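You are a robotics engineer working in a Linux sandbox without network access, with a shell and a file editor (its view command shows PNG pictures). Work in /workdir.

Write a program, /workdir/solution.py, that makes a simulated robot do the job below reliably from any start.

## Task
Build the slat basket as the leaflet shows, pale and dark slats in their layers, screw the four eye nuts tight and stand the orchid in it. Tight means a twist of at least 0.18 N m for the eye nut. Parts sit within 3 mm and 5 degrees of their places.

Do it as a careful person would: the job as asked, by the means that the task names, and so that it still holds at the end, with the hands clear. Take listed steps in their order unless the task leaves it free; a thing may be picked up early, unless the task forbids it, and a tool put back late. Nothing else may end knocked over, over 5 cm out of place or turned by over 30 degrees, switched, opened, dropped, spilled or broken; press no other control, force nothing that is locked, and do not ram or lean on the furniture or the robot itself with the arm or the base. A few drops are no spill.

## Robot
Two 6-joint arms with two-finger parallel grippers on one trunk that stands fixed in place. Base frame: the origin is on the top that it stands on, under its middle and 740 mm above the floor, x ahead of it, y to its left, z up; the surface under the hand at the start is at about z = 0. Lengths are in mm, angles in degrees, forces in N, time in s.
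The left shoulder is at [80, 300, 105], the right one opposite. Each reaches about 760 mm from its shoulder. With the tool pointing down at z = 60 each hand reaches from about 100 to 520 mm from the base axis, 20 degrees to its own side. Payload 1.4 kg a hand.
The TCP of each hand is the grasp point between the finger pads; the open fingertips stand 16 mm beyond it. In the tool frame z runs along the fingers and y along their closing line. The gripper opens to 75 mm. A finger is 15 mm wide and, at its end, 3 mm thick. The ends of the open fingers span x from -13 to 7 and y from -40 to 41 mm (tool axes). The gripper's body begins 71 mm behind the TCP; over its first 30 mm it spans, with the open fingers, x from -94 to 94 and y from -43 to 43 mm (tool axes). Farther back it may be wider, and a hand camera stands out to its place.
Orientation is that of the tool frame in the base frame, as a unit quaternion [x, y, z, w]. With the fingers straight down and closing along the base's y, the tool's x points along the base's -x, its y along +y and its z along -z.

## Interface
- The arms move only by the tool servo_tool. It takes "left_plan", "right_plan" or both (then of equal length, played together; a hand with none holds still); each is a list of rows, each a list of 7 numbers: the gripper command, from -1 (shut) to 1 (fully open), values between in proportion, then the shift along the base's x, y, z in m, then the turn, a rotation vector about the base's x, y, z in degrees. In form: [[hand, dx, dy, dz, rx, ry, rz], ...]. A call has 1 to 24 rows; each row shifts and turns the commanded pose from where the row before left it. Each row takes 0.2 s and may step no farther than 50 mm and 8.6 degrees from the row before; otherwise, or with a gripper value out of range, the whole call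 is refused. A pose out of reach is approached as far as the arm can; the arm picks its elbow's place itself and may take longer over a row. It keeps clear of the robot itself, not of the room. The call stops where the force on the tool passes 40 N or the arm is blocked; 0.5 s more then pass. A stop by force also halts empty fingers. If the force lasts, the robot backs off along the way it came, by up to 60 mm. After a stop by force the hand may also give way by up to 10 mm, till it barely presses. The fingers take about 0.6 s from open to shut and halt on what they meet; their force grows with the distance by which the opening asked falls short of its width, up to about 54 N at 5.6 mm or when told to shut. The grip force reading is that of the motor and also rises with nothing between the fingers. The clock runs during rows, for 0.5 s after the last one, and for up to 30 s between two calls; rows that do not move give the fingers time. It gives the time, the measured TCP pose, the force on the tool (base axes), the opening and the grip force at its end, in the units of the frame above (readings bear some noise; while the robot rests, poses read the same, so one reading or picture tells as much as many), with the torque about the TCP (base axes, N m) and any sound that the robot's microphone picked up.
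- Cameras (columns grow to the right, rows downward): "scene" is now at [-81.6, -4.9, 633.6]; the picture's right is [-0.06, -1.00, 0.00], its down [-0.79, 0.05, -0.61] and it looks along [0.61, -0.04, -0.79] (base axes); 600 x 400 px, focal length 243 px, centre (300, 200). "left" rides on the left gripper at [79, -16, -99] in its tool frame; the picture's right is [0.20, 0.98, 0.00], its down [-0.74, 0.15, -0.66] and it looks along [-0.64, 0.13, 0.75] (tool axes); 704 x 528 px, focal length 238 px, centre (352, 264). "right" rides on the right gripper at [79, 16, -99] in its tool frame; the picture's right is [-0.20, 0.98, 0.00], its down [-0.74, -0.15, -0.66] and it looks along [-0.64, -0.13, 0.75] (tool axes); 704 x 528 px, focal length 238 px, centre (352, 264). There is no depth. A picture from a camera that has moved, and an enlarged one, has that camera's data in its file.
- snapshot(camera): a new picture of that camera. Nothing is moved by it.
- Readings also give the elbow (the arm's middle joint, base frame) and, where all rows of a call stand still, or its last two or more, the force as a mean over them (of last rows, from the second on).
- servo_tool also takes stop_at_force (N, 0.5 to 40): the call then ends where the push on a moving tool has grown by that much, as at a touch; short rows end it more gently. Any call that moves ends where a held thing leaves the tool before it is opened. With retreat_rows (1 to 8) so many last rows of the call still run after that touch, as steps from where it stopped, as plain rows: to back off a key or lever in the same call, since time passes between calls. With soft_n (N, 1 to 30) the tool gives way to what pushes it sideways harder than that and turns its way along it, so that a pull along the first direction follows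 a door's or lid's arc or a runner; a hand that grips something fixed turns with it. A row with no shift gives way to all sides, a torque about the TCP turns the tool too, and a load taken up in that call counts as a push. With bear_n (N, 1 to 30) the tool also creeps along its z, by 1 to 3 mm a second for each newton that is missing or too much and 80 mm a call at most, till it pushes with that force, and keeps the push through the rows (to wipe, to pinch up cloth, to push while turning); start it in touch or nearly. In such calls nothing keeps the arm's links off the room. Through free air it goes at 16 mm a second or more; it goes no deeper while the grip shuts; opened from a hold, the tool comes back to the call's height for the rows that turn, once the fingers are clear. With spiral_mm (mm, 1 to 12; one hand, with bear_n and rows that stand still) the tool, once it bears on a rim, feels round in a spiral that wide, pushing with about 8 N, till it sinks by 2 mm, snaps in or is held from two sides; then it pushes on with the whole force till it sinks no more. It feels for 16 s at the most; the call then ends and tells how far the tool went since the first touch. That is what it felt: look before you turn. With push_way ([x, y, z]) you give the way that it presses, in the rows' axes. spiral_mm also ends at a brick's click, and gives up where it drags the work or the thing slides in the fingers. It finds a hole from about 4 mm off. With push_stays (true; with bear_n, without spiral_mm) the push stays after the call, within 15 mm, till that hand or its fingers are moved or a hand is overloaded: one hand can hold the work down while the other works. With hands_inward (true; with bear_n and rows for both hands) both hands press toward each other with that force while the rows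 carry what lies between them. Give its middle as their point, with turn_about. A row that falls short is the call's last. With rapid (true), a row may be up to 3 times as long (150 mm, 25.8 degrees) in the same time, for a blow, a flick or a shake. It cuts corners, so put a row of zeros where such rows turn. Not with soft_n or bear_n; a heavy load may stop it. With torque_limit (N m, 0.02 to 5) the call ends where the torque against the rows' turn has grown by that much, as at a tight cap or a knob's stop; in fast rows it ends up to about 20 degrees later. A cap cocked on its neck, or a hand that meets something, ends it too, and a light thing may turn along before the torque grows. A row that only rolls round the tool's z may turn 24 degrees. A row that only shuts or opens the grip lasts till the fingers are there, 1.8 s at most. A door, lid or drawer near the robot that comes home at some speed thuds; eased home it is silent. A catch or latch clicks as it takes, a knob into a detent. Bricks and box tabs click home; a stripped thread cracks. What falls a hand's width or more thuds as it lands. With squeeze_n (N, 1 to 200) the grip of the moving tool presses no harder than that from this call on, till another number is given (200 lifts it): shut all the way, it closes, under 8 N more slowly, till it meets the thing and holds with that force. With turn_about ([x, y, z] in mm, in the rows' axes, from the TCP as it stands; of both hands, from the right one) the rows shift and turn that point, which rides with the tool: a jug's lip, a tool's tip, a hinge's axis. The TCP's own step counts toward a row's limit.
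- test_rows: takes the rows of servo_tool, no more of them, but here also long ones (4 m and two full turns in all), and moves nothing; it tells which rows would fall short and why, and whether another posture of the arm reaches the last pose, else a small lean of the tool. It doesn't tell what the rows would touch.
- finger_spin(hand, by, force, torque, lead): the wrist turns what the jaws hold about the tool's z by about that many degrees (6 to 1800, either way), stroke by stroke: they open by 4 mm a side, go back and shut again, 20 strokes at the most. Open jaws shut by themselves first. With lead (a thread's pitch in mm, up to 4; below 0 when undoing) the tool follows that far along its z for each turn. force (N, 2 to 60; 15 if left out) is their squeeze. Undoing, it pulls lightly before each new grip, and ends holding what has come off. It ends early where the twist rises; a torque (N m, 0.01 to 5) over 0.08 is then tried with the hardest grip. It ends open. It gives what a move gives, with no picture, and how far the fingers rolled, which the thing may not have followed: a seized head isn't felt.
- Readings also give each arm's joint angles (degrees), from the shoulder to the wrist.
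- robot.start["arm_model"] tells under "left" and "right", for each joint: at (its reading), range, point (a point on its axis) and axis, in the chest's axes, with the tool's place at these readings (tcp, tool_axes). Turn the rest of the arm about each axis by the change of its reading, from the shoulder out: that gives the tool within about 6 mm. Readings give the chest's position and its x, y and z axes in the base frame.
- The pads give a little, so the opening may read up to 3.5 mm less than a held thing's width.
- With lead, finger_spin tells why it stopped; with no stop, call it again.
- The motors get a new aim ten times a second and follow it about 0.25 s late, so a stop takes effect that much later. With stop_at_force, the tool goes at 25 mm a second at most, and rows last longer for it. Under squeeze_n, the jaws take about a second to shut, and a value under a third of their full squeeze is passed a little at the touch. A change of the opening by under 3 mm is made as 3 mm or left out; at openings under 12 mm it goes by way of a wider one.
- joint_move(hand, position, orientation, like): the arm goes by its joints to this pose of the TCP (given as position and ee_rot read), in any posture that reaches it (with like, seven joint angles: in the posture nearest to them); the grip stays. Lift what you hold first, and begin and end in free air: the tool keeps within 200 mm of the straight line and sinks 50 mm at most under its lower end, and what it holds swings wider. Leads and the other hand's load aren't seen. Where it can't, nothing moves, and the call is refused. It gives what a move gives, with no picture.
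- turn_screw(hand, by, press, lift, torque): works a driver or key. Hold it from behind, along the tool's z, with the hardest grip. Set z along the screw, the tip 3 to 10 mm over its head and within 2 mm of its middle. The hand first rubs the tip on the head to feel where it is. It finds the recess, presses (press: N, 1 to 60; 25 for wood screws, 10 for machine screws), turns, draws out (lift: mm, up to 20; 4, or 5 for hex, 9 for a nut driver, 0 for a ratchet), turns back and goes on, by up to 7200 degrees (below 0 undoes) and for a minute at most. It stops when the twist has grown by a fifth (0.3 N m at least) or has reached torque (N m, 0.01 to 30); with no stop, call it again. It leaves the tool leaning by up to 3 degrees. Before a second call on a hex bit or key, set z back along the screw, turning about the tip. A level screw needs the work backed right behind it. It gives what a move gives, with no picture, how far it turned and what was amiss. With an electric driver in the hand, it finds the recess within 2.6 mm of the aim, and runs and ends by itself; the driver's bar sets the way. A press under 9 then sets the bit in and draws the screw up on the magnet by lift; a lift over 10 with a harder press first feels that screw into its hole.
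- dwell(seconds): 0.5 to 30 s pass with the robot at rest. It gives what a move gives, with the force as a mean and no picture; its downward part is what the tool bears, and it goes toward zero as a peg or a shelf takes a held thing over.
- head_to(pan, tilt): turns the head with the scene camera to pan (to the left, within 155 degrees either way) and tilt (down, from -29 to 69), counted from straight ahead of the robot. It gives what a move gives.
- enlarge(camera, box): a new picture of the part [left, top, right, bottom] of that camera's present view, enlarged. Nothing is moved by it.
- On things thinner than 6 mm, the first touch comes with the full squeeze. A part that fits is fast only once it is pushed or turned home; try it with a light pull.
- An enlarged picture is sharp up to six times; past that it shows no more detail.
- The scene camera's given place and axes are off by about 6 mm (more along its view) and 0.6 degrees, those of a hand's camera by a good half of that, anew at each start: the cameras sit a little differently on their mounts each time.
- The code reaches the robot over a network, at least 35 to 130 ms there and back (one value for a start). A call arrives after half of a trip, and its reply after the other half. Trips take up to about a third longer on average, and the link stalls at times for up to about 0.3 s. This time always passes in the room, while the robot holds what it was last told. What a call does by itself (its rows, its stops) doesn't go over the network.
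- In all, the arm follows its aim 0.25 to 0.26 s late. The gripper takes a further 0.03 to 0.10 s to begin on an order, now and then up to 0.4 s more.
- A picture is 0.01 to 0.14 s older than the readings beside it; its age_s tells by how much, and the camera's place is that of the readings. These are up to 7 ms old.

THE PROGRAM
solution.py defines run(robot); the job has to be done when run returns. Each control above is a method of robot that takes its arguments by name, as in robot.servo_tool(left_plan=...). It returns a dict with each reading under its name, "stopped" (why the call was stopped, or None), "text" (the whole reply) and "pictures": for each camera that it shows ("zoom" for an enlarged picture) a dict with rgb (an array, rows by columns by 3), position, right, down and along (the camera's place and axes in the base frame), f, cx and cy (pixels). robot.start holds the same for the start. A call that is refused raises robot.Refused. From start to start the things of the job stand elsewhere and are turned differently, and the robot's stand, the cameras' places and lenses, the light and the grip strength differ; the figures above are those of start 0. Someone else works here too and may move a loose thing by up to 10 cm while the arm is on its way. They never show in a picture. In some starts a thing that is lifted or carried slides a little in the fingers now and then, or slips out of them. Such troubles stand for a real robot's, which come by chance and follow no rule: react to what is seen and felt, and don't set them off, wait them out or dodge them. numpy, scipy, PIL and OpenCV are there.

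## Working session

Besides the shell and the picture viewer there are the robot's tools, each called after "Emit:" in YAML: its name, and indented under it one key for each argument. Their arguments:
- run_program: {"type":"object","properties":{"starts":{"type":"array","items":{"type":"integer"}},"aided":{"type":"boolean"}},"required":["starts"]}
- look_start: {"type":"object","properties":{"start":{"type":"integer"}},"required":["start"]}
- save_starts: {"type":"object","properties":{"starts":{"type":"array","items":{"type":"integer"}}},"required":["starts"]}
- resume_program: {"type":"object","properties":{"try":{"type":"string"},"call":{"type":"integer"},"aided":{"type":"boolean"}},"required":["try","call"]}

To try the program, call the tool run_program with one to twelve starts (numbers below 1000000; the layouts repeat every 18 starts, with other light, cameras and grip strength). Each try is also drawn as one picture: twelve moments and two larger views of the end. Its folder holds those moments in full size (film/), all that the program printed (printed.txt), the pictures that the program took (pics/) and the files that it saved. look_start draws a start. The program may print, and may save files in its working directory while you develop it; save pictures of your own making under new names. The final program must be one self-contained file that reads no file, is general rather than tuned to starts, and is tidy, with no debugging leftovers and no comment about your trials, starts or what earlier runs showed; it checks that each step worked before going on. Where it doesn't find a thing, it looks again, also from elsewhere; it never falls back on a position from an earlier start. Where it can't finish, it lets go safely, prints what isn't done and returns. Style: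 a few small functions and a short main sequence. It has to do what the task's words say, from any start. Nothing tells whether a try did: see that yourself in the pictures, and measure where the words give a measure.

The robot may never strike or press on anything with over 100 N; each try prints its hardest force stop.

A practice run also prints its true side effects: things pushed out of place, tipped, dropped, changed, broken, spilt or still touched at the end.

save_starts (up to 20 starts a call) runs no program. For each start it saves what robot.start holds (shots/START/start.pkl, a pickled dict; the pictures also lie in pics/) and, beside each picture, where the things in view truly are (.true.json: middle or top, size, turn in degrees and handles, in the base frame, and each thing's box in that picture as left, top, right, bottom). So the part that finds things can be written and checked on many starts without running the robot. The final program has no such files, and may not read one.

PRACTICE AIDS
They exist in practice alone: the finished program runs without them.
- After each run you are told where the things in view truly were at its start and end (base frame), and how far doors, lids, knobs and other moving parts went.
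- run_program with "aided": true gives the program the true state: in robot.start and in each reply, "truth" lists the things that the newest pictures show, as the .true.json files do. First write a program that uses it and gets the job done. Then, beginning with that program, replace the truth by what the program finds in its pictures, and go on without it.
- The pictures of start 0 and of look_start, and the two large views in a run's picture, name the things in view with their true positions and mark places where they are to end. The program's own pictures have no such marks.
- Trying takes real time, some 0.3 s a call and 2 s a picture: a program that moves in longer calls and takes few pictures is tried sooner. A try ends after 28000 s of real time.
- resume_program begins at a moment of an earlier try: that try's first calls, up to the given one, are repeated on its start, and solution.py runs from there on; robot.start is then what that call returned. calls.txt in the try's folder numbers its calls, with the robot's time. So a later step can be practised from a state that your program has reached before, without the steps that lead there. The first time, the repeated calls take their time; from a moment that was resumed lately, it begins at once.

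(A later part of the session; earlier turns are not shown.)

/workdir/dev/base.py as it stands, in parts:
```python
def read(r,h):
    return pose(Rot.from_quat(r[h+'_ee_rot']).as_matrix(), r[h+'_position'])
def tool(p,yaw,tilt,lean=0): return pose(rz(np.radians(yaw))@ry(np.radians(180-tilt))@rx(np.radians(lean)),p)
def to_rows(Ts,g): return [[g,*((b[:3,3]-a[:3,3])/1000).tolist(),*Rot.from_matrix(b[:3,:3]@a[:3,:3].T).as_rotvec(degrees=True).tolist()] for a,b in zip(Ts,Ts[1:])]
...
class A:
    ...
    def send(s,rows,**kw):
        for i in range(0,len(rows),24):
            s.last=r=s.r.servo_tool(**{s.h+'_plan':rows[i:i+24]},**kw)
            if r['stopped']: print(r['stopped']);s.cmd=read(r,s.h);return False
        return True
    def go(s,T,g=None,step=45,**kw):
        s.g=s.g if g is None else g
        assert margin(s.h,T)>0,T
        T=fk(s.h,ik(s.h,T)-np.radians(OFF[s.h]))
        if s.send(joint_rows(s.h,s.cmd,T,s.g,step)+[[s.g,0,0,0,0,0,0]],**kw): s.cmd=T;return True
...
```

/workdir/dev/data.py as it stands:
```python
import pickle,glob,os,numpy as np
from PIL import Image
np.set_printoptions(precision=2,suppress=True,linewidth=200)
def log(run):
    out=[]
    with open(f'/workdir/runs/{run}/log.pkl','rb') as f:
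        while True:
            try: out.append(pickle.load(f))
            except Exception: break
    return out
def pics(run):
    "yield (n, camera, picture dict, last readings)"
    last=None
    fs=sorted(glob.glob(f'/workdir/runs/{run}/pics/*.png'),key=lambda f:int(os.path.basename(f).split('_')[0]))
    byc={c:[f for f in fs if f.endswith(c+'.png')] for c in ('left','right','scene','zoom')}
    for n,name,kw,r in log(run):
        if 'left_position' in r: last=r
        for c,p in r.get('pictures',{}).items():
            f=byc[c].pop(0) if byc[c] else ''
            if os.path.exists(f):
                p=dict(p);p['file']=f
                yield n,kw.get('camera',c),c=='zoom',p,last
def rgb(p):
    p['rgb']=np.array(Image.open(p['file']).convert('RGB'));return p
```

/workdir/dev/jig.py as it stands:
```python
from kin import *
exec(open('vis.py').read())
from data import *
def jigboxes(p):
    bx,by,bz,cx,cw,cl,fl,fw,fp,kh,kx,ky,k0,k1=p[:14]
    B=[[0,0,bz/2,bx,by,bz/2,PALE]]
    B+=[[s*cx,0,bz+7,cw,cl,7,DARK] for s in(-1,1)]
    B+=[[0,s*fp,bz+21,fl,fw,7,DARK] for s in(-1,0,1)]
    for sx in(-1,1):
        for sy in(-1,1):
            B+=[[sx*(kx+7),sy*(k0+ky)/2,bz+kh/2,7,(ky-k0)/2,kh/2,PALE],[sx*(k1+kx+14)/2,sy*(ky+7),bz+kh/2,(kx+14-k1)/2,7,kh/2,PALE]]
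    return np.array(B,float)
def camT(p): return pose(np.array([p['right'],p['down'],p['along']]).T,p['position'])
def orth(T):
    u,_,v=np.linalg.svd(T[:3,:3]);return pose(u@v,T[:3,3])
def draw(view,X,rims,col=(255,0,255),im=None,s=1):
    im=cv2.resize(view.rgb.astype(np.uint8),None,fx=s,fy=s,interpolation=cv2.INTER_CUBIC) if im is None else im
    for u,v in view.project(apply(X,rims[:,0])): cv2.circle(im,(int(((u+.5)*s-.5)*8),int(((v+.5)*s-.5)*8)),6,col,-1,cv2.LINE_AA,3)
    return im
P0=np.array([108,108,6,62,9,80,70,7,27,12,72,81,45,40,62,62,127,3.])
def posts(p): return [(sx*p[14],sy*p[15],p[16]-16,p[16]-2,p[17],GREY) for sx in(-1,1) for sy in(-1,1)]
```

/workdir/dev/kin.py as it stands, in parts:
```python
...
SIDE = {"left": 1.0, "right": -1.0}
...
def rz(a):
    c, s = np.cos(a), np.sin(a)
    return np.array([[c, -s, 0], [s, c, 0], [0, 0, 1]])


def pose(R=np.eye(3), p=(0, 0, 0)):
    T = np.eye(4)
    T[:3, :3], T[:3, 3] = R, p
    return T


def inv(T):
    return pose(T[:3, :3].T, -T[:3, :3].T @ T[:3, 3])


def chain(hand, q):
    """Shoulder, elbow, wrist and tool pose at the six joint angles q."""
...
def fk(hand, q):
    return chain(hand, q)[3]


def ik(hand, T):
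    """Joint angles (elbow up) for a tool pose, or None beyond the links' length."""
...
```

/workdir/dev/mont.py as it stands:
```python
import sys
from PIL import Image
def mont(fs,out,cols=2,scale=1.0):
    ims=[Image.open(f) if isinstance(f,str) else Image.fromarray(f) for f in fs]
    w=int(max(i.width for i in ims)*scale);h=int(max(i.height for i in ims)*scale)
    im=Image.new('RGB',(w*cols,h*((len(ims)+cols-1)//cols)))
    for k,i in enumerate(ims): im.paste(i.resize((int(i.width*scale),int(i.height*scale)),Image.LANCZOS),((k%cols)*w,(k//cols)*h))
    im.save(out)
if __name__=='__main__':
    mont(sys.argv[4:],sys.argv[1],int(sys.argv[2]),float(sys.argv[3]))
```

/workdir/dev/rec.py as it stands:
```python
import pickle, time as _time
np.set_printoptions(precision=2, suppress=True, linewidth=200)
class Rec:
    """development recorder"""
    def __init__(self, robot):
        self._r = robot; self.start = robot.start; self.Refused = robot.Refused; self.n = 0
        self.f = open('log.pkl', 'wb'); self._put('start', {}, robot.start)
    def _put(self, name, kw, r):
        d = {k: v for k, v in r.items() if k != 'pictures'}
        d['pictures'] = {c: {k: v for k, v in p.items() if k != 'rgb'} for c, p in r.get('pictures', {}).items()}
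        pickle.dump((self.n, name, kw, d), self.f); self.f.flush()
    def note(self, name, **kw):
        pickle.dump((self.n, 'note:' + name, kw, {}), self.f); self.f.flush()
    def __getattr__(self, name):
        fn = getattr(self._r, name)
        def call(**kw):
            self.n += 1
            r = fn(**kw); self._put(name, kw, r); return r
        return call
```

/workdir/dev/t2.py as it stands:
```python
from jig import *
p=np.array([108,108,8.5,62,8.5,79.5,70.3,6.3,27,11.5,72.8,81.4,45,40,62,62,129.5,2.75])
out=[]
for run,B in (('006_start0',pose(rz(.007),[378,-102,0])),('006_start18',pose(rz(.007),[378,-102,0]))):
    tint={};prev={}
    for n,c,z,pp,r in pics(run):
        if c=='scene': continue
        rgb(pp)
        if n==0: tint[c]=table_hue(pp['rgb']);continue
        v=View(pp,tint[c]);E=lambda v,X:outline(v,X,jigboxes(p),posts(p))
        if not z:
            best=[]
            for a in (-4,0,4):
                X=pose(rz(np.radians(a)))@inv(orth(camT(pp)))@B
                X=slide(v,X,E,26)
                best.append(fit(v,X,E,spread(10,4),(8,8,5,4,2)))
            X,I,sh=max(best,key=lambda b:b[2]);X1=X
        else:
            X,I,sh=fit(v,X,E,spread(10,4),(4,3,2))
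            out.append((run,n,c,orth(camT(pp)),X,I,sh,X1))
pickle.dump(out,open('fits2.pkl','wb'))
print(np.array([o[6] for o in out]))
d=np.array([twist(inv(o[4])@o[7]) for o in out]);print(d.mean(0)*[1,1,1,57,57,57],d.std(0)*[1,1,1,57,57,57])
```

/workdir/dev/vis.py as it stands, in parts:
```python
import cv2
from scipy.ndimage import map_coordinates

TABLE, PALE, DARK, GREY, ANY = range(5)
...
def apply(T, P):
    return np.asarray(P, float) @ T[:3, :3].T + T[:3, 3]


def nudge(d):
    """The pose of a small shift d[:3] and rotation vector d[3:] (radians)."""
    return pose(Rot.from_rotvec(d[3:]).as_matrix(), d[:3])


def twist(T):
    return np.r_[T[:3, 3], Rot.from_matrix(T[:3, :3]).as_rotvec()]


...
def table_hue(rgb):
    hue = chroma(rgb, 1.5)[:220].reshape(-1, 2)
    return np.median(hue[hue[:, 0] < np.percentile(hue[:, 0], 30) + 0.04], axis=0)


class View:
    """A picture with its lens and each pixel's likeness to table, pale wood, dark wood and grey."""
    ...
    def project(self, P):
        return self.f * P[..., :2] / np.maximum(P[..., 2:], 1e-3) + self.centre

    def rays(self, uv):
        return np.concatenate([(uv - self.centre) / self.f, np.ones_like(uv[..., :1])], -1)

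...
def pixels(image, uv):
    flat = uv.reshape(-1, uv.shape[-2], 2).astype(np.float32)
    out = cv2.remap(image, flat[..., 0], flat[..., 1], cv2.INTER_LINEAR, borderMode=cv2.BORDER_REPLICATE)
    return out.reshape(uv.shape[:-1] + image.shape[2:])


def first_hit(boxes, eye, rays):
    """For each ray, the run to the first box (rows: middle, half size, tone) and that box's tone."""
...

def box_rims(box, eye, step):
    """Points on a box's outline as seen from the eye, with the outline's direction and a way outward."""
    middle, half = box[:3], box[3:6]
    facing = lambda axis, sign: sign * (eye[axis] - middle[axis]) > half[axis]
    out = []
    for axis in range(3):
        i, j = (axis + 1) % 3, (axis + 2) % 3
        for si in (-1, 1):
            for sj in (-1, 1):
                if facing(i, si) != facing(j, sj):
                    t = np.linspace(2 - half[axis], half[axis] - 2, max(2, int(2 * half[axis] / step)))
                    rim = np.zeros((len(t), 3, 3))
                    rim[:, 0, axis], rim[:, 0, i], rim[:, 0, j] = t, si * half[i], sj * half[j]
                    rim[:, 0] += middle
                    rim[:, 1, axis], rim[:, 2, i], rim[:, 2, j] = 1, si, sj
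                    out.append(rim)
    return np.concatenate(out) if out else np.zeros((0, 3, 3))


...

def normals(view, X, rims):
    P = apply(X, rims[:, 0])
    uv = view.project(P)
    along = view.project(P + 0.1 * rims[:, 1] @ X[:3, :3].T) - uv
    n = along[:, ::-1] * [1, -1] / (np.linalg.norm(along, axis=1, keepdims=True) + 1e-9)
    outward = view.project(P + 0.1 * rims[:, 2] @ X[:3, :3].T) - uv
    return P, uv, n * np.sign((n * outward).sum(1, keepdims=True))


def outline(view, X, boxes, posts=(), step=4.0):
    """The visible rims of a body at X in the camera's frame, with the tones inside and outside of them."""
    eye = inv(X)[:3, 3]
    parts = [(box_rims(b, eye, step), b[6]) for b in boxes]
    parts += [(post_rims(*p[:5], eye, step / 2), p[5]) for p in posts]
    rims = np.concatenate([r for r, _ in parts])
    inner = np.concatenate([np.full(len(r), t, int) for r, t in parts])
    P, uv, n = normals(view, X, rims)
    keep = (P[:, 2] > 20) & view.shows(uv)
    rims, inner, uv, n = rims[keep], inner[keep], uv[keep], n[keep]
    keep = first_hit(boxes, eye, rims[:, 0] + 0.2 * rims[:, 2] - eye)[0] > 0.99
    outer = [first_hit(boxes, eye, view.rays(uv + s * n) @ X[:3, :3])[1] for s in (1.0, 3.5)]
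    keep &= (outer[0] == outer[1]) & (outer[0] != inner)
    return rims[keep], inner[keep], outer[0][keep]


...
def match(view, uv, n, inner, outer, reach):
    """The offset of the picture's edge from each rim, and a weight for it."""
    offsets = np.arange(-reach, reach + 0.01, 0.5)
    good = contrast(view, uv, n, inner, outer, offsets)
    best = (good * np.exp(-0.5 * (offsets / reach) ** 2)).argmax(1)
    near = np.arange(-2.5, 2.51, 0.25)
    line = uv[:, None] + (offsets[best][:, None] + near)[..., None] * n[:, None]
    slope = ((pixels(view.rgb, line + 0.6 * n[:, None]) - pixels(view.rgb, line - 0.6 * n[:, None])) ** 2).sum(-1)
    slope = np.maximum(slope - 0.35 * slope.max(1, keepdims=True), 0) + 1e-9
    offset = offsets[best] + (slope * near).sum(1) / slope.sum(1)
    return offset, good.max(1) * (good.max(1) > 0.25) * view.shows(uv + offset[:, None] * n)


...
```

```bash
cd /workdir/dev; python3 - <<'E'
s=open('vis.py').read()
a=s.index('def box_rims');b=s.index('def normals')
s=s[:a]+'''def rounded(core, way, hint, radius, eye):
    """Rims (point, direction, outward) where the line of sight grazes a round edge about these core points."""
    out = np.cross(way, core - eye)
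    out = out / (np.linalg.norm(out, axis=-1, keepdims=True) + 1e-9)
    out = out * np.where((out * hint).sum(-1, keepdims=True) < 0, -1, 1)
    return np.stack([core + radius * out, np.broadcast_to(way, core.shape), out], 1)


def box_rims(box, eye, step, thin):
    """The outline of a box as seen from the eye, but for edges behind a face seen under less than thin."""
    middle, half = box[:3], box[3:6] - BEVEL
    beyond = lambda axis, sign: sign * (eye[axis] - middle[axis]) - half[axis]
    out, far = [np.zeros((0, 3, 3))], np.linalg.norm(eye - middle)
    for axis, i, j in itertools.permutations(range(3)):
        for si, sj in itertools.product((-1, 1), repeat=2):
            if beyond(i, si) > 0 >= beyond(j, sj) and (j != 2 or 2 * half[j] * beyond(i, si) > thin * far ** 2):
                t = np.linspace(1.5 - half[axis], half[axis] - 1.5, max(2, int(2 * half[axis] / step)))
                corner = si * AXES[i] + sj * AXES[j]
                out.append(rounded(middle + corner * half + t[:, None] * AXES[axis], AXES[axis], corner, BEVEL, eye))
    return np.concatenate(out)


def post_rims(x, y, low, high, radius, eye, step):
    """The two sides of an upright cylinder."""
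    core = np.array([[x, y, z] for z in np.linspace(low, high, max(2, int((high - low) / step)))])
    side = np.cross(AXES[2], core[0] - eye)
    return np.concatenate([rounded(core, AXES[2], s * side, radius, eye) for s in (-1, 1)])


'''+s[b:]
s=s.replace('import cv2\n','import itertools\nimport cv2\n').replace("HUES =","AXES, BEVEL = np.eye(3), 1.0\nHUES =")
s=s.replace("box_rims(b, eye, step), b[6]","box_rims(b, eye, step, 4.0 / view.f), b[6]")
s=s.replace("rims[:, 0] + 0.2 * rims[:, 2] - eye","rims[:, 0] + 0.6 * rims[:, 2] - eye")
s=s.replace("first_hit(boxes, eye, view.rays(uv + s * n) @ X[:3, :3])[1] for s in (1.0, 3.5)","first_hit(boxes, eye, view.rays(uv + (s + 0.5 * view.f / P[:, 2:]) * n) @ X[:3, :3])[1] for s in (0.5, 3.0)")
s=s.replace("rims, inner, uv, n = rims[keep], inner[keep], uv[keep], n[keep]","rims, inner, P, uv, n = rims[keep], inner[keep], P[keep], uv[keep], n[keep]")
a=s.index('    slope = ((pix');b=s.index('    offset = offsets[best]')
s=s[:a]+'''    change = pixels(view.rgb, line + 0.7 * n[:, None]) - pixels(view.rgb, line - 0.7 * n[:, None])
    slope = np.linalg.norm(change, axis=-1)
    slope = np.where(((outer == TABLE) & (inner != GREY))[:, None], change[..., 1] - change[..., 0], slope)
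    slope = np.maximum(slope - 0.55 * slope.max(1, keepdims=True), 0) + 1e-9
'''+s[b:]
open('vis.py','w').write(s)
E
cat > ba.py <<'E'
from jig import *
from mont import mont
fits={(f[0],f[1]):f[4] for f in pickle.load(open('fits2.pkl','rb'))}
V=[]
for run in ('006_start0','006_start18'):
    tint={}
    for n,c,z,p,r in pics(run):
        if c=='scene': continue
        if n==0: tint[c]=table_hue(rgb(p)['rgb']);continue
        if z and len(V)<80: V.append([View(rgb(p),tint[c]),fits[run,n]])
names='bx by bz cx cw cl fl fw fp kh kx ky k0 k1 rx ry rt rr ox oy oa'.split()
p=np.array([108,108,8,62,9,80,71,7,27,12,72.5,81.5,45,40,62,62,129.5,3,0,0,0])
def model(p): return jigboxes(p),posts(p)
def pts(p,idx,loc):
    B,Q=model(p);Q=np.array(Q);P=np.zeros((len(idx),3));m=idx>=0
    P[m]=B[idx[m],:3]+B[idx[m],3:6]*loc[m]
    k=-idx[~m]-1;P[~m]=np.c_[Q[k,:2]+p[17]*loc[~m,:2],loc[~m,2]]
    base=(~m)|((idx>=1)&(idx<=5));P[base]=apply(pose(rz(np.radians(p[20])),[p[18],p[19],0]),P[base])
    return P
sig=np.array([3,3,1,.02,.5,1,2,1,2,2,2,2,4,4,2,2,1e-3,1,1,1,1]);p0=p.copy()
for it in range(5):
    H=np.diag(sig**-2.);g=-H@(p-p0);B,Q=model(p);st=[]
    for w_ in V:
        v,X=w_;rims,inner,outer=outline(v,X,B,Q)
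        d=np.abs(np.abs(rims[:,None,0]-B[:,:3])-B[:,3:6]);ins=(np.abs(rims[:,None,0]-B[:,:3])<=B[:,3:6]+1e-6).all(-1)&((d<1.1).sum(-1)>=2)&(B[:,6]==inner[:,None])
        idx=ins.argmax(1);loc=(rims[:,0]-B[idx,:3])/B[idx,3:6];m=inner==GREY
        k=np.linalg.norm(rims[m,0][:,None,:2]-np.array(Q)[:,:2],axis=-1).argmin(1);idx[m]=-k-1;loc[m]=np.c_[(rims[m,0,:2]-np.array(Q)[k,:2])/p[17],rims[m,0,2]]
        rims[:,0]=pts(p,idx,loc)
        P,uv,n=normals(v,X,rims);off,w=match(v,uv,n,inner,outer,4 if it<3 else 3)
        w=w/(1+(off/(2 if it<3 else 1.2))**2)**2*.2
        gg=v.f/P[:,2:]*np.c_[n,-(n*P[:,:2]).sum(1)/P[:,2]]@X[:3,:3];J=np.c_[gg,np.cross(rims[:,0],gg)]
        K=np.array([((pts(p+1e-3*e,idx,loc)-rims[:,0])*gg).sum(1)*1e3 for e in np.eye(len(p))]).T
        A=np.linalg.inv(J.T@(w[:,None]*J));C=J.T@(w[:,None]*K);b=J.T@(w*off)
        H+=K.T@(w[:,None]*K)-C.T@A@C;g+=K.T@(w*off)-C.T@A@b;st.append((A,C,b,np.median(np.abs(off[w>0]))))
    dp=np.linalg.solve(H,g);p=p+dp
    for w_,(A,C,b,_) in zip(V,st): w_[1]=w_[1]@nudge(A@(b-C@dp))
print(np.mean([s[3] for s in st]),' '.join('%s=%.2f'%x for x in zip(names,p)))
np.save('p.npy',p)
ims=[]
B,Q=model(p)
for v,X in V:
  for q in Q:
    P=apply(X,[q[0],q[1],p[16]]);u,w=v.project(P).astype(int)
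    if P[2]<150 and 40<u<660 and 40<w<480 and len(ims)<12:
      r=np.array([[[q[0]+rr*np.cos(a),q[1]+rr*np.sin(a),p[16]+dz]]*3 for a in np.arange(0,6.28,.5) for rr,dz in((2,0),(3,-20))]);ims.append(draw(v,X,r,s=3)[(w-40)*3:(w+40)*3,(u-40)*3:(u+40)*3])
mont(ims,'/tmp/a.png',6,1)
E
python3 ba.py
```

```text
0.23068766831363757 bx=108.16 by=108.32 bz=7.35 cx=62.01 cw=8.80 cl=80.36 fl=70.50 fw=6.60 fp=26.91 kh=11.99 kx=72.84 ky=81.12 k0=44.98 k1=39.93 rx=62.12 ry=61.78 rt=129.50 rr=2.73 ox=-0.26 oy=-0.04 oa=-0.00
```

View /tmp/a.png

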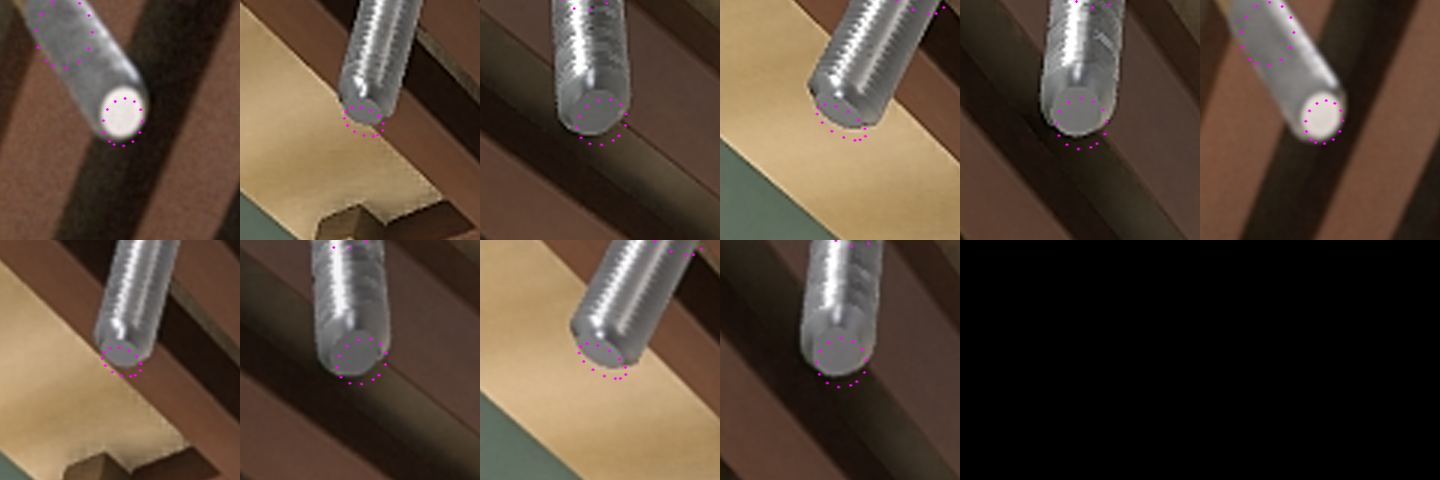

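```bash
cd /workdir/dev; sed -i 's/^p=np.array.*/p=np.array([108.1,108.1,7.6,62,8.8,80.2,70.5,6.6,27,12,72.7,81.2,45,40,62,62,128.6,2.75])/' t2.py; sed -i "s/for run,B in (.*):/for run,B in (('006_start0',pose(rz(.0),[375,-103,0])),('006_start18',pose(rz(.0),[375,-103,0])),('006_start7',pose(rz(.0),[372,200,0]))):/" t2.py; python3 t2.py; cat > armfit.py <<'E'
from jig import *
from scipy.optimize import least_squares
F=pickle.load(open('fits2.pkl','rb'))
def torques(h,q):
    def U(q):
        s,e,w,T=chain(h,q)
        return 9.81e-3*(1.4*(s[2]+e[2])/2+1.0*(e[2]+w[2])/2+.4*w[2]+.4*apply(T,[-44,0,-166])[2]+.7*apply(T,[-35,0,-95])[2])
    return np.array([(U(q-1e-4*e)-U(q+1e-4*e))/2e-4 for e in np.eye(6)])
for run in ('006_start0','006_start18','006_start7'):
    L=log(run);D=[]
    for r_,n,c,C,X,I,sh,X1 in F:
        if r_!=run or sh<.7: continue
        rd=[l[3] for l in L if l[0]<n and 'left_position' in l[3]]
        q=np.radians(np.delete(rd[-1][c+'_joint angles'],2));T=fk(c,q)
        qp=next(np.radians(np.delete(x[c+'_joint angles'],2)) for x in rd[::-1] if np.abs(np.delete(x[c+'_joint angles'],2)-np.degrees(q)).max()>2)
        D.append((c,C,X,q,inv(T)@C,torques(c,q),np.sign(q-qp)))
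    M={h:nudge(np.mean([twist(d[4]) for d in D if d[0]==h],0)) for h in SIDE}
    print(run,len(D))
    for use in ((1,0,0,0),(1,1,0,0),(1,1,1,1)):
        def res(x):
            B=pose(rz(x[2]),[x[0],x[1],0]);out=[]
            for c,C,X,q,_,tau,sg in D:
                y=x[3:33] if c=='left' else x[33:]
                q=ik(c,C@inv(M[c]))
                qq=q+np.radians(y[:6]+use[1]*y[6:12]*tau+use[2]*y[12:18]*np.tanh(tau/.05)+use[3]*y[18:24]*sg)
                Ct=fk(c,qq)@M[c]@nudge(np.r_[y[24:27],np.radians(y[27:30])])
                e=twist(inv(X)@inv(Ct)@B);out+=list(e*[1,1,1,200,200,200])
            for y in (x[3:33],x[33:]): out+=list(y/np.r_[[3]*6,[2]*6,[1]*12,3,3,6,[.4]*3]*.5)
            return np.array(out)
        r=least_squares(res,np.r_[378,-102,0,np.zeros(60)])
        e=r.fun[:-60].reshape(-1,6);print(use,r.x[:3],e.std(0)/[1,1,1,3.5,3.5,3.5])
        if use[2]:
          for y in (r.x[3:33],r.x[33:]): print('   off',y[:6],'sag',y[6:12],'g-play',y[12:18],'dir',y[18:24],'cam',y[24:])
print(np.array([d[5] for d in D]).mean(0),np.array([d[5] for d in D]).std(0))
E
python3 armfit.py
```

```text
[0.83 0.8  0.8  0.88 0.85 0.85 0.77 0.73 0.84 0.75 0.77 0.8  0.82 0.84 0.77 0.74 0.77 0.78 0.75 0.82 0.83 0.77 0.77 0.81 0.85 0.85 0.86 0.8  0.83 0.83 0.82 0.84 0.86 0.85 0.83 0.82 0.84 0.84 0.8
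 0.83 0.8  0.82 0.81 0.78 0.42 0.8  0.79 0.86 0.85 0.87 0.76 0.74 0.83 0.76 0.79 0.79 0.82 0.83 0.77 0.73 0.78 0.8  0.74 0.81 0.84 0.79 0.79 0.79 0.83 0.84 0.86 0.78 0.83 0.83 0.8  0.84 0.85 0.86
 0.82 0.81 0.83 0.84 0.79 0.83 0.77 0.82 0.83 0.78 0.3  0.79 0.37 0.2  0.79 0.77 0.77 0.38 0.42 0.31 0.77 0.82 0.81 0.78 0.77 0.82 0.77 0.18 0.81 0.8  0.33 0.21 0.83 0.91 0.84 0.86 0.77 0.84 0.9
 0.79 0.84 0.83 0.81 0.86 0.88 0.83 0.88 0.86 0.84 0.85 0.8  0.89 0.82 0.89]
[ 0.25  0.12 -0.12  0.02 -0.06  0.  ] [0.91 1.33 1.36 0.28 0.19 0.23]
006_start0 44
(1, 0, 0, 0) [ 373.06 -101.16    0.  ] [0.86 0.85 0.89 0.19 0.11 0.14]
(1, 1, 0, 0) [ 371.28 -100.18    0.01] [0.71 0.65 0.76 0.14 0.11 0.12]
(1, 1, 1, 1) [ 372.15 -100.22    0.01] [0.55 0.43 0.72 0.13 0.1  0.08]
   off [-0.65 -0.74  2.1   1.18 -0.82 -1.51] sag [-0.    0.08 -0.22  0.57  1.62 -0.  ] g-play [-0.   -0.08  0.23  0.13 -0.04 -0.02] dir [-0.09 -0.03 -0.    0.02 -0.06 -0.03] cam [ 0.78 -0.16  7.04 -0.38 -0.04 -0.04]
   off [-0.07 -0.38 -1.57  1.68 -1.06  1.94] sag [-0.    0.08  0.26  0.65  1.21  0.  ] g-play [ 0.    0.13 -0.17  0.19  0.07  0.04] dir [-0.12 -0.05  0.01  0.04 -0.03 -0.01] cam [ 2.2  -1.64 -1.75  0.08 -0.09 -0.15]
006_start18 43
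(1, 0, 0, 0) [ 373.87 -101.59    0.01] [0.86 0.85 0.83 0.19 0.11 0.14]
(1, 1, 0, 0) [ 372.02 -100.71    0.01] [0.7  0.66 0.69 0.14 0.11 0.11]
(1, 1, 1, 1) [ 373.02 -101.16    0.01] [0.54 0.45 0.65 0.12 0.1  0.07]
   off [-0.74 -0.52  1.69  1.32 -0.9  -1.68] sag [ 0.    0.07 -0.18  0.53  1.3  -0.01] g-play [-0.   -0.06  0.19  0.15 -0.02 -0.04] dir [-0.09 -0.03  0.01  0.01 -0.04 -0.02] cam [-1.    0.48  6.31  0.02 -0.15 -0.05]
   off [-0.07 -0.18 -2.01  1.8  -1.07  2.17] sag [ 0.    0.08  0.34  0.56  1.57 -0.01] g-play [ 0.   -0.01 -0.22  0.2   0.04 -0.01] dir [-0.12 -0.05  0.02  0.03 -0.04 -0.02] cam [ 1.02 -1.45 -9.55  0.05  0.02  0.01]
006_start7 35
(1, 0, 0, 0) [370.4  214.24   0.07] [1.07 0.98 0.95 0.24 0.14 0.16]
(1, 1, 0, 0) [369.6  215.24   0.07] [1.05 0.89 0.78 0.21 0.14 0.15]
(1, 1, 1, 1) [370.76 216.51   0.08] [0.63 0.49 0.65 0.17 0.13 0.12]
   off [-4.39 -0.6   2.72  2.7  -0.23  2.37] sag [ 0.    0.1  -0.42  0.87  0.71  0.01] g-play [-0.    0.2   0.3   0.3  -0.01  0.03] dir [-0.17 -0.08  0.    0.   -0.03 -0.05] cam [-2.01 -3.79 -5.16 -0.29  0.04  0.09]
   off [ 4.66  0.53 -1.75 -6.15  1.88 -3.08] sag [ 0.    0.05  0.33  0.13  2.05 -0.09] g-play [ 0.    0.06 -0.19 -0.69 -0.25 -0.47] dir [-0.16 -0.13 -0.03  0.03 -0.07 -0.16] cam [ 4.43  2.41  1.24  0.16 -0.09 -0.36]
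[ 0.    5.52  5.04  0.47 -0.03 -0.  ] [0.   2.3  0.19 0.12 0.11 0.01]
```

```bash
cd /workdir/dev; cat > t.py <<'E'
from jig import *
def read(r,h): return pose(Rot.from_quat(r[h+'_ee_rot']).as_matrix(), r[h+'_position'])
for run in ('006_start0','006_start18','006_start7'):
  L=log(run)
  for h in SIDE:
    C=read(L[0][3],h);D=[];dq=None
    for n,name,kw,r in L:
        if name=='servo_tool' and h+'_plan' in kw:
            q0=ik(h,C)
            for row in kw[h+'_plan']:
                C=pose(Rot.from_rotvec(row[4:],degrees=True).as_matrix()@C[:3,:3],C[:3,3]+1000*np.array(row[1:4]))
            if r['stopped']: break
            q=ik(h,C)
            if np.abs(q-q0).max()>1e-6: dq=np.degrees(q-q0)/len(kw[h+'_plan'])
            elif dq is not None: D.append((dq,np.delete(r[h+'_joint angles'],2)-np.degrees(q)))
    D=np.array(D);out=[]
    for j in range(6):
        A=np.c_[np.ones(len(D)),np.sign(D[:,0,j])];x=np.linalg.lstsq(A,D[:,1,j],rcond=None)[0]
        out.append('%.2f %.2f (%.2f)'%(*x,np.std(D[:,1,j]-A@x)))
    print(run,h,' | '.join(out))
E
python3 t.py
cat > e4.py <<'E'
def run(robot):
    robot=Rec(robot);R=A(robot,'right');h='right';rng=np.random.default_rng(0)
    R.go(tool([200,-500,200],-30,20));T0=tool([370,-160,190],0,20);R.go(T0);q0=ik(h,T0)
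    def goq(qs):
        Ts=[R.cmd]+[fk(h,q) for q in qs];R.send(to_rows(Ts,1));R.cmd=Ts[-1]
        return np.radians(np.delete(R.last[h+'_joint angles'],2))
    for mode in ('plain','d2','d1','d2big','d1big','slow'):
        E=[];P=[]
        for k in range(8):
            q=q0+np.radians(rng.uniform(-.6,.6,6))
            a=np.radians([.45,.55,.65,.65,.55,.55])*[1,1,-1,1,1,1]
            if mode=='plain': qs=[q,q]
            if mode=='slow': qs=list(np.linspace(ik(h,R.cmd),q,12))
            if mode[:2]=='d2': qs=[q+a*(1.6 if 'big' in mode else 1)*(-1)**(i//2)*(1-.075*(i//2)) for i in range(22)]+[q]
            if mode[:2]=='d1': qs=[q+a*(2.2 if 'big' in mode else 1.4)*(-1)**i*(1-.06*i) for i in range(15)]+[q]
            E.append(np.degrees(goq(qs)-q));P.append(read(R.last,h)[:3,3]-fk(h,q)[:3,3])
        print(mode,np.mean(E,0),np.std(E,0),np.mean(P,0),np.std(P,0))
    for j in range(6):
        goq([q0]);tr=[]
        for d in list(np.arange(0,1.3,.1))+list(np.arange(1.1,-.3,-.1)):
            q=q0.copy();q[j]+=np.radians(d);tr.append(np.degrees(goq([q])-q0)[j])
        print(j,' '.join('%.1f'%x for x in tr))
E
cat kin.py rec.py base.py e4.py > ../solution.py
```

```text
006_start0 left 0.08 -0.10 (0.22) | 0.06 -0.20 (0.25) | 0.08 -0.23 (0.56) | -0.03 -0.12 (0.40) | 0.11 -0.26 (0.17) | 0.06 -0.25 (0.20)
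006_start0 right -0.17 -0.09 (0.27) | 0.02 -0.22 (0.38) | 0.03 -0.21 (0.47) | -0.03 -0.18 (0.33) | -0.09 -0.16 (0.18) | -0.22 -0.16 (0.24)
006_start18 left 0.06 -0.09 (0.29) | -0.07 -0.22 (0.34) | 0.16 -0.30 (0.53) | -0.20 -0.25 (0.37) | 0.02 -0.24 (0.21) | 0.01 -0.23 (0.22)
006_start18 right -0.02 -0.02 (0.34) | -0.17 -0.18 (0.29) | 0.17 -0.28 (0.45) | 0.00 -0.27 (0.37) | -0.02 -0.16 (0.21) | -0.10 -0.22 (0.31)
006_start7 left 0.24 -0.26 (0.26) | 0.14 -0.17 (0.15) | -0.12 -0.17 (0.24) | 0.03 -0.19 (0.35) | 0.11 -0.22 (0.25) | 0.18 -0.32 (0.26)
006_start7 right 0.01 -0.13 (0.10) | 0.02 -0.23 (0.21) | 0.03 -0.13 (0.28) | -0.00 -0.12 (0.28) | -0.05 -0.23 (0.16) | -0.11 -0.27 (0.15)
```

Emit:
run_program:
  starts: [0]

```text
start 0: the program ran to its end; ended at 327 s after 218 calls; force stops 0; side effects: none; picture: runs/008_start0/film.png
truly, at the start (base frame, mm): pale slat middle [278.0, 14.0, 7.0], turned 4.0 degrees; pale slat middle [362.0, 109.0, 7.0], turned -6.0 degrees; pale slat middle [331.0, 155.0, 7.0], turned 2.0 degrees; pale slat middle [302.0, 203.0, 7.0], turned 179.0 degrees; dark slat middle [182.0, -151.0, 7.0], turned -82.0 degrees; dark slat middle [311.0, -293.0, 7.0], turned -9.0 degrees; dark slat middle [298.0, -364.0, 7.0], turned -5.0 degrees; dark slat middle [266.0, -424.0, 7.0], turned -5.0 degrees; pale slat middle [270.0, 254.0, 7.0], turned 10.0 degrees; pale slat middle [363.0, 314.0, 7.0], turned -3.0 degrees; pale slat middle [426.0, 399.0, 7.0], turned 1.0 degrees; pale slat middle [511.0, 158.0, 7.0], turned -101.0 degrees; dark slat middle [262.0, -506.0, 7.0], turned 178.0 degrees; dark slat middle [472.0, -551.0, 7.0], turned 10.0 degrees; basket orchid middle [612.0, -359.0, 72.0], turned -1.0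 degrees; eye nut middle [539.0, -442.0, 7.0], turned 162.0 degrees
truly, at the end (base frame, mm): pale slat middle [278.0, 14.0, 7.0], turned 4.0 degrees; pale slat middle [362.0, 109.0, 7.0], turned -6.0 degrees; pale slat middle [331.0, 155.0, 7.0], turned 2.0 degrees; pale slat middle [302.0, 203.0, 7.0], turned 179.0 degrees; dark slat middle [182.0, -151.0, 7.0], turned -82.0 degrees; dark slat middle [311.0, -293.0, 7.0], turned -9.0 degrees; dark slat middle [298.0, -364.0, 7.0], turned -5.0 degrees; dark slat middle [266.0, -424.0, 7.0], turned -5.0 degrees; pale slat middle [270.0, 254.0, 7.0], turned 10.0 degrees; pale slat middle [363.0, 314.0, 7.0], turned -3.0 degrees; pale slat middle [426.0, 399.0, 7.0], turned 1.0 degrees; pale slat middle [511.0, 158.0, 7.0], turned -101.0 degrees; dark slat middle [262.0, -506.0, 7.0], turned 178.0 degrees; dark slat middle [472.0, -551.0, 7.0], turned 10.0 degrees; basket orchid middle [612.0, -359.0, 72.0], turned -1.0 degrees; eye nut middle [539.0, -442.0, 7.0], turned 162.0 degrees
plain [ 0.2  -0.22  0.31 -0.05  0.23  0.06] [0.12 0.25 0.2  0.26 0.1  0.17] [-1.28  0.11 -0.23] [0.82 0.82 1.19]
d2 [-0.07  0.19 -0.21  0.15 -0.05 -0.06] [0.13 0.1  0.19 0.15 0.13 0.13] [ 0.28 -0.24 -0.16] [0.65 0.44 0.55]
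d1 [-0.07  0.33 -0.52  0.3  -0.06 -0.03] [0.06 0.14 0.12 0.09 0.09 0.1 ] [0.76 0.01 0.63] [0.47 0.3  0.41]
d2big [-0.13  0.29 -0.64  0.31 -0.02 -0.04] [0.07 0.12 0.21 0.2  0.14 0.09] [ 1.17 -0.26  1.34] [0.46 0.57 0.45]
d1big [-0.05  0.34 -0.65  0.34 -0.06  0.03] [0.12 0.13 0.16 0.11 0.06 0.11] [1.02 0.21 1.04] [0.31 0.6  0.45]
slow [-0.24  0.31 -0.57  0.42 -0.04 -0.06] [0.17 0.19 0.21 0.19 0.22 0.26] [ 0.94 -0.98  0.72] [0.79 0.93 0.57]
0 -0.1 -0.1 -0.1 0.1 -0.0 0.1 0.1 0.4 0.5 0.5 0.5 0.6 0.9 0.8 0.8 0.7 0.6 0.5 0.4 0.3 0.2 0.2 -0.0 -0.0 -0.2 -0.2 -0.4
1 0.5 0.5 0.5 0.5 0.5 0.5 0.5 0.5 0.8 0.9 0.9 0.8 0.9 0.9 0.9 0.9 0.9 0.9 0.9 0.9 0.9 0.8 0.6 0.7 0.6 0.7 0.5
2 -0.9 -0.7 -0.4 -0.0 0.2 0.2 0.2 0.2 0.2 0.5 0.7 0.7 0.7 0.7 0.7 0.7 0.7 0.6 0.5 0.3 -0.3 -0.4 -0.7 -0.7 -0.7 -0.9 -0.8
3 0.5 0.5 0.5 0.5 0.6 0.6 0.6 0.6 1.0 1.0 1.0 1.0 1.0 1.0 1.2 1.2 1.2 1.2 1.2 0.8 0.8 0.8 0.8 0.9 0.4 0.5 0.5
4 0.1 0.1 -0.0 0.1 0.1 0.6 0.6 0.6 0.6 0.6 1.2 1.2 1.1 1.2 1.1 1.1 0.8 0.8 0.8 0.8 0.8 0.8 0.3 0.3 0.3 0.3 0.3
5 0.0 0.0 0.0 0.0 0.0 0.0 0.4 0.4 0.4 0.4 0.4 0.7 0.8 0.8 0.8 0.9 0.8 0.8 0.6 0.4 0.4 0.4 0.2 0.2 0.2 0.0 0.0
```

```bash
cd /workdir/dev; cat > e4.py <<'E'
def run(robot):
    robot=Rec(robot);R=A(robot,'right');h='right';rng=np.random.default_rng(0)
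    R.go(tool([200,-500,200],-30,20));T0=tool([370,-160,200],0,20);R.go(T0);q0=ik(h,T0)
    for row in ([0,0,4e-5,0,0,0],[0,0,1.4e-4,0,0,0],[0,0,0,0,0,.04],[0,0,0,0,0,.014]):
        a=read(R.last,h)
        R.send([[1]+row]*24*8)
        b=read(R.last,h);print(np.array(row)*192*[1e3,1e3,1e3,1,1,1],b[:3,3]-a[:3,3],Rot.from_matrix(b[:3,:3]@a[:3,:3].T).as_rotvec(degrees=True),R.last['time'])
        R.send([[1]+[-x*192/6 for x in row]]*6)
    print(R.last['text'])
    print(robot.test_rows(right_plan=[[1,.01,0,0,0,0,0],[1,.3,0,0,0,0,0]])['text'])
E
cat kin.py rec.py base.py e4.py > ../solution.py
```

```text
(no output)
```

Emit:
run_program:
  starts: [0]

```text
start 0: the program ran to its end; ended at 187 s after 39 calls; force stops 0; side effects: none; picture: runs/009_start0/film.png
truly, at the start (base frame, mm): pale slat middle [278.0, 14.0, 7.0], turned 4.0 degrees; pale slat middle [362.0, 109.0, 7.0], turned -6.0 degrees; pale slat middle [331.0, 155.0, 7.0], turned 2.0 degrees; pale slat middle [302.0, 203.0, 7.0], turned 179.0 degrees; dark slat middle [182.0, -151.0, 7.0], turned -82.0 degrees; dark slat middle [311.0, -293.0, 7.0], turned -9.0 degrees; dark slat middle [298.0, -364.0, 7.0], turned -5.0 degrees; dark slat middle [266.0, -424.0, 7.0], turned -5.0 degrees; pale slat middle [270.0, 254.0, 7.0], turned 10.0 degrees; pale slat middle [363.0, 314.0, 7.0], turned -3.0 degrees; pale slat middle [426.0, 399.0, 7.0], turned 1.0 degrees; pale slat middle [511.0, 158.0, 7.0], turned -101.0 degrees; dark slat middle [262.0, -506.0, 7.0], turned 178.0 degrees; dark slat middle [472.0, -551.0, 7.0], turned 10.0 degrees; basket orchid middle [612.0, -359.0, 72.0], turned -1.0 degrees; eye nut middle [539.0, -442.0, 7.0], turned 162.0 degrees
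truly, at the end (base frame, mm): pale slat middle [278.0, 14.0, 7.0], turned 4.0 degrees; pale slat middle [362.0, 109.0, 7.0], turned -6.0 degrees; pale slat middle [331.0, 155.0, 7.0], turned 2.0 degrees; pale slat middle [302.0, 203.0, 7.0], turned 179.0 degrees; dark slat middle [182.0, -151.0, 7.0], turned -82.0 degrees; dark slat middle [311.0, -293.0, 7.0], turned -9.0 degrees; dark slat middle [298.0, -364.0, 7.0], turned -5.0 degrees; dark slat middle [266.0, -424.0, 7.0], turned -5.0 degrees; pale slat middle [270.0, 254.0, 7.0], turned 10.0 degrees; pale slat middle [363.0, 314.0, 7.0], turned -3.0 degrees; pale slat middle [426.0, 399.0, 7.0], turned 1.0 degrees; pale slat middle [511.0, 158.0, 7.0], turned -101.0 degrees; dark slat middle [262.0, -506.0, 7.0], turned 178.0 degrees; dark slat middle [472.0, -551.0, 7.0], turned 10.0 degrees; basket orchid middle [612.0, -359.0, 72.0], turned -1.0 degrees; eye nut middle [539.0, -442.0, 7.0], turned 162.0 degrees
[0.   0.   7.68 0.   0.   0.  ] [0.5 0.1 0.5] [-0.11 -0.   -0.02] 48.5
[ 0.    0.   26.88  0.    0.    0.  ] [ 1.2 -0.3 18.6] [ 0.02 -0.25 -0.11] 93.8
[0.   0.   0.   0.   0.   7.68] [-0.5 -0.1  0.4] [-0.24 -0.33  7.42] 139.3
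[0.   0.   0.   0.   0.   2.69] [-0.3  0.1 -0.8] [-0.16  0.35  1.48] 184.7
time: 186.7
left_position: [398.0, 296.6, 110.2]
left_ee_rot: [-0.001, 1.0, -0.003, -0.01]
left_contact_force: [-0.4, 0.2, 1.2]
left_ft_torque: [0.01, 0.0, 0.0]
left_width: 75.1
left_grasp_force: 0.2
left_joint angles: [0.4, 25.8, 0.0, 76.4, 78.9, 89.6, 0.5]
left_elbow: [195.0, 299.0, 343.1]
right_position: [370.6, -161.6, 174.0]
right_ee_rot: [-0.013, 0.984, -0.011, 0.175]
right_contact_force: [-1.2, -1.5, -0.4]
right_ft_torque: [0.06, -0.03, 0.06]
right_width: 75.1
right_grasp_force: 0.1
right_joint angles: [25.8, 8.2, 0.0, 84.3, 69.7, 99.5, 22.8]
right_elbow: [111.9, -275.2, 366.0]
right joints allow a turn about the tool's z of: [90.0, -150.0]
chest position: [0.1, 0.1, 105.0]
chest axes: [[1.0, 0.0, 0.0], [0.0, 1.0, 0.0], [0.0, 0.0, 1.0]]
head pan, tilt: [-3.5, 52.2]
right hand would fall short: row 2 (row 2: joint 4 at its end (1 is at the shoulder); short by 171.0 mm and 0.0 degrees; no clear posture reaches the last pose from here)
```

```bash
cd /workdir/dev; cat > t.py <<'E'
from jig import *
from mont import mont
G={}
for n,c,z,p,r in pics('006_start0'):
    if c=='scene' or z or n==0: continue
    G.setdefault((c,int(round(r[c+'_width']/18.75))),[]).append((rgb(p)['rgb'],r[c+'_width']))
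ims=[]
for c in ('right','left'):
  for k in (4,1):
    m=np.median([a for a,w in G[c,k]],0);print(c,k,[w for a,w in G[c,k]])
    m=(np.clip(m/150,0,1)**.7*255).astype(np.uint8)[200:440,100:600]
    m=cv2.resize(m,None,fx=1.8,fy=1.8,interpolation=cv2.INTER_CUBIC);ims.append(m)
mont(ims,'/tmp/a.png',2,1)
E
python3 t.py
```

```text
right 4 [75.1, 74.5, 74.5, 74.5, 74.5, 75.1, 75.1, 74.8, 74.8]
right 1 [18.9, 18.6, 18.6, 18.9]
left 4 [75.1, 74.5, 74.5, 74.5, 74.5, 74.5, 74.5, 75.1, 75.1]
left 1 [18.9, 18.6, 18.6, 18.6]
```

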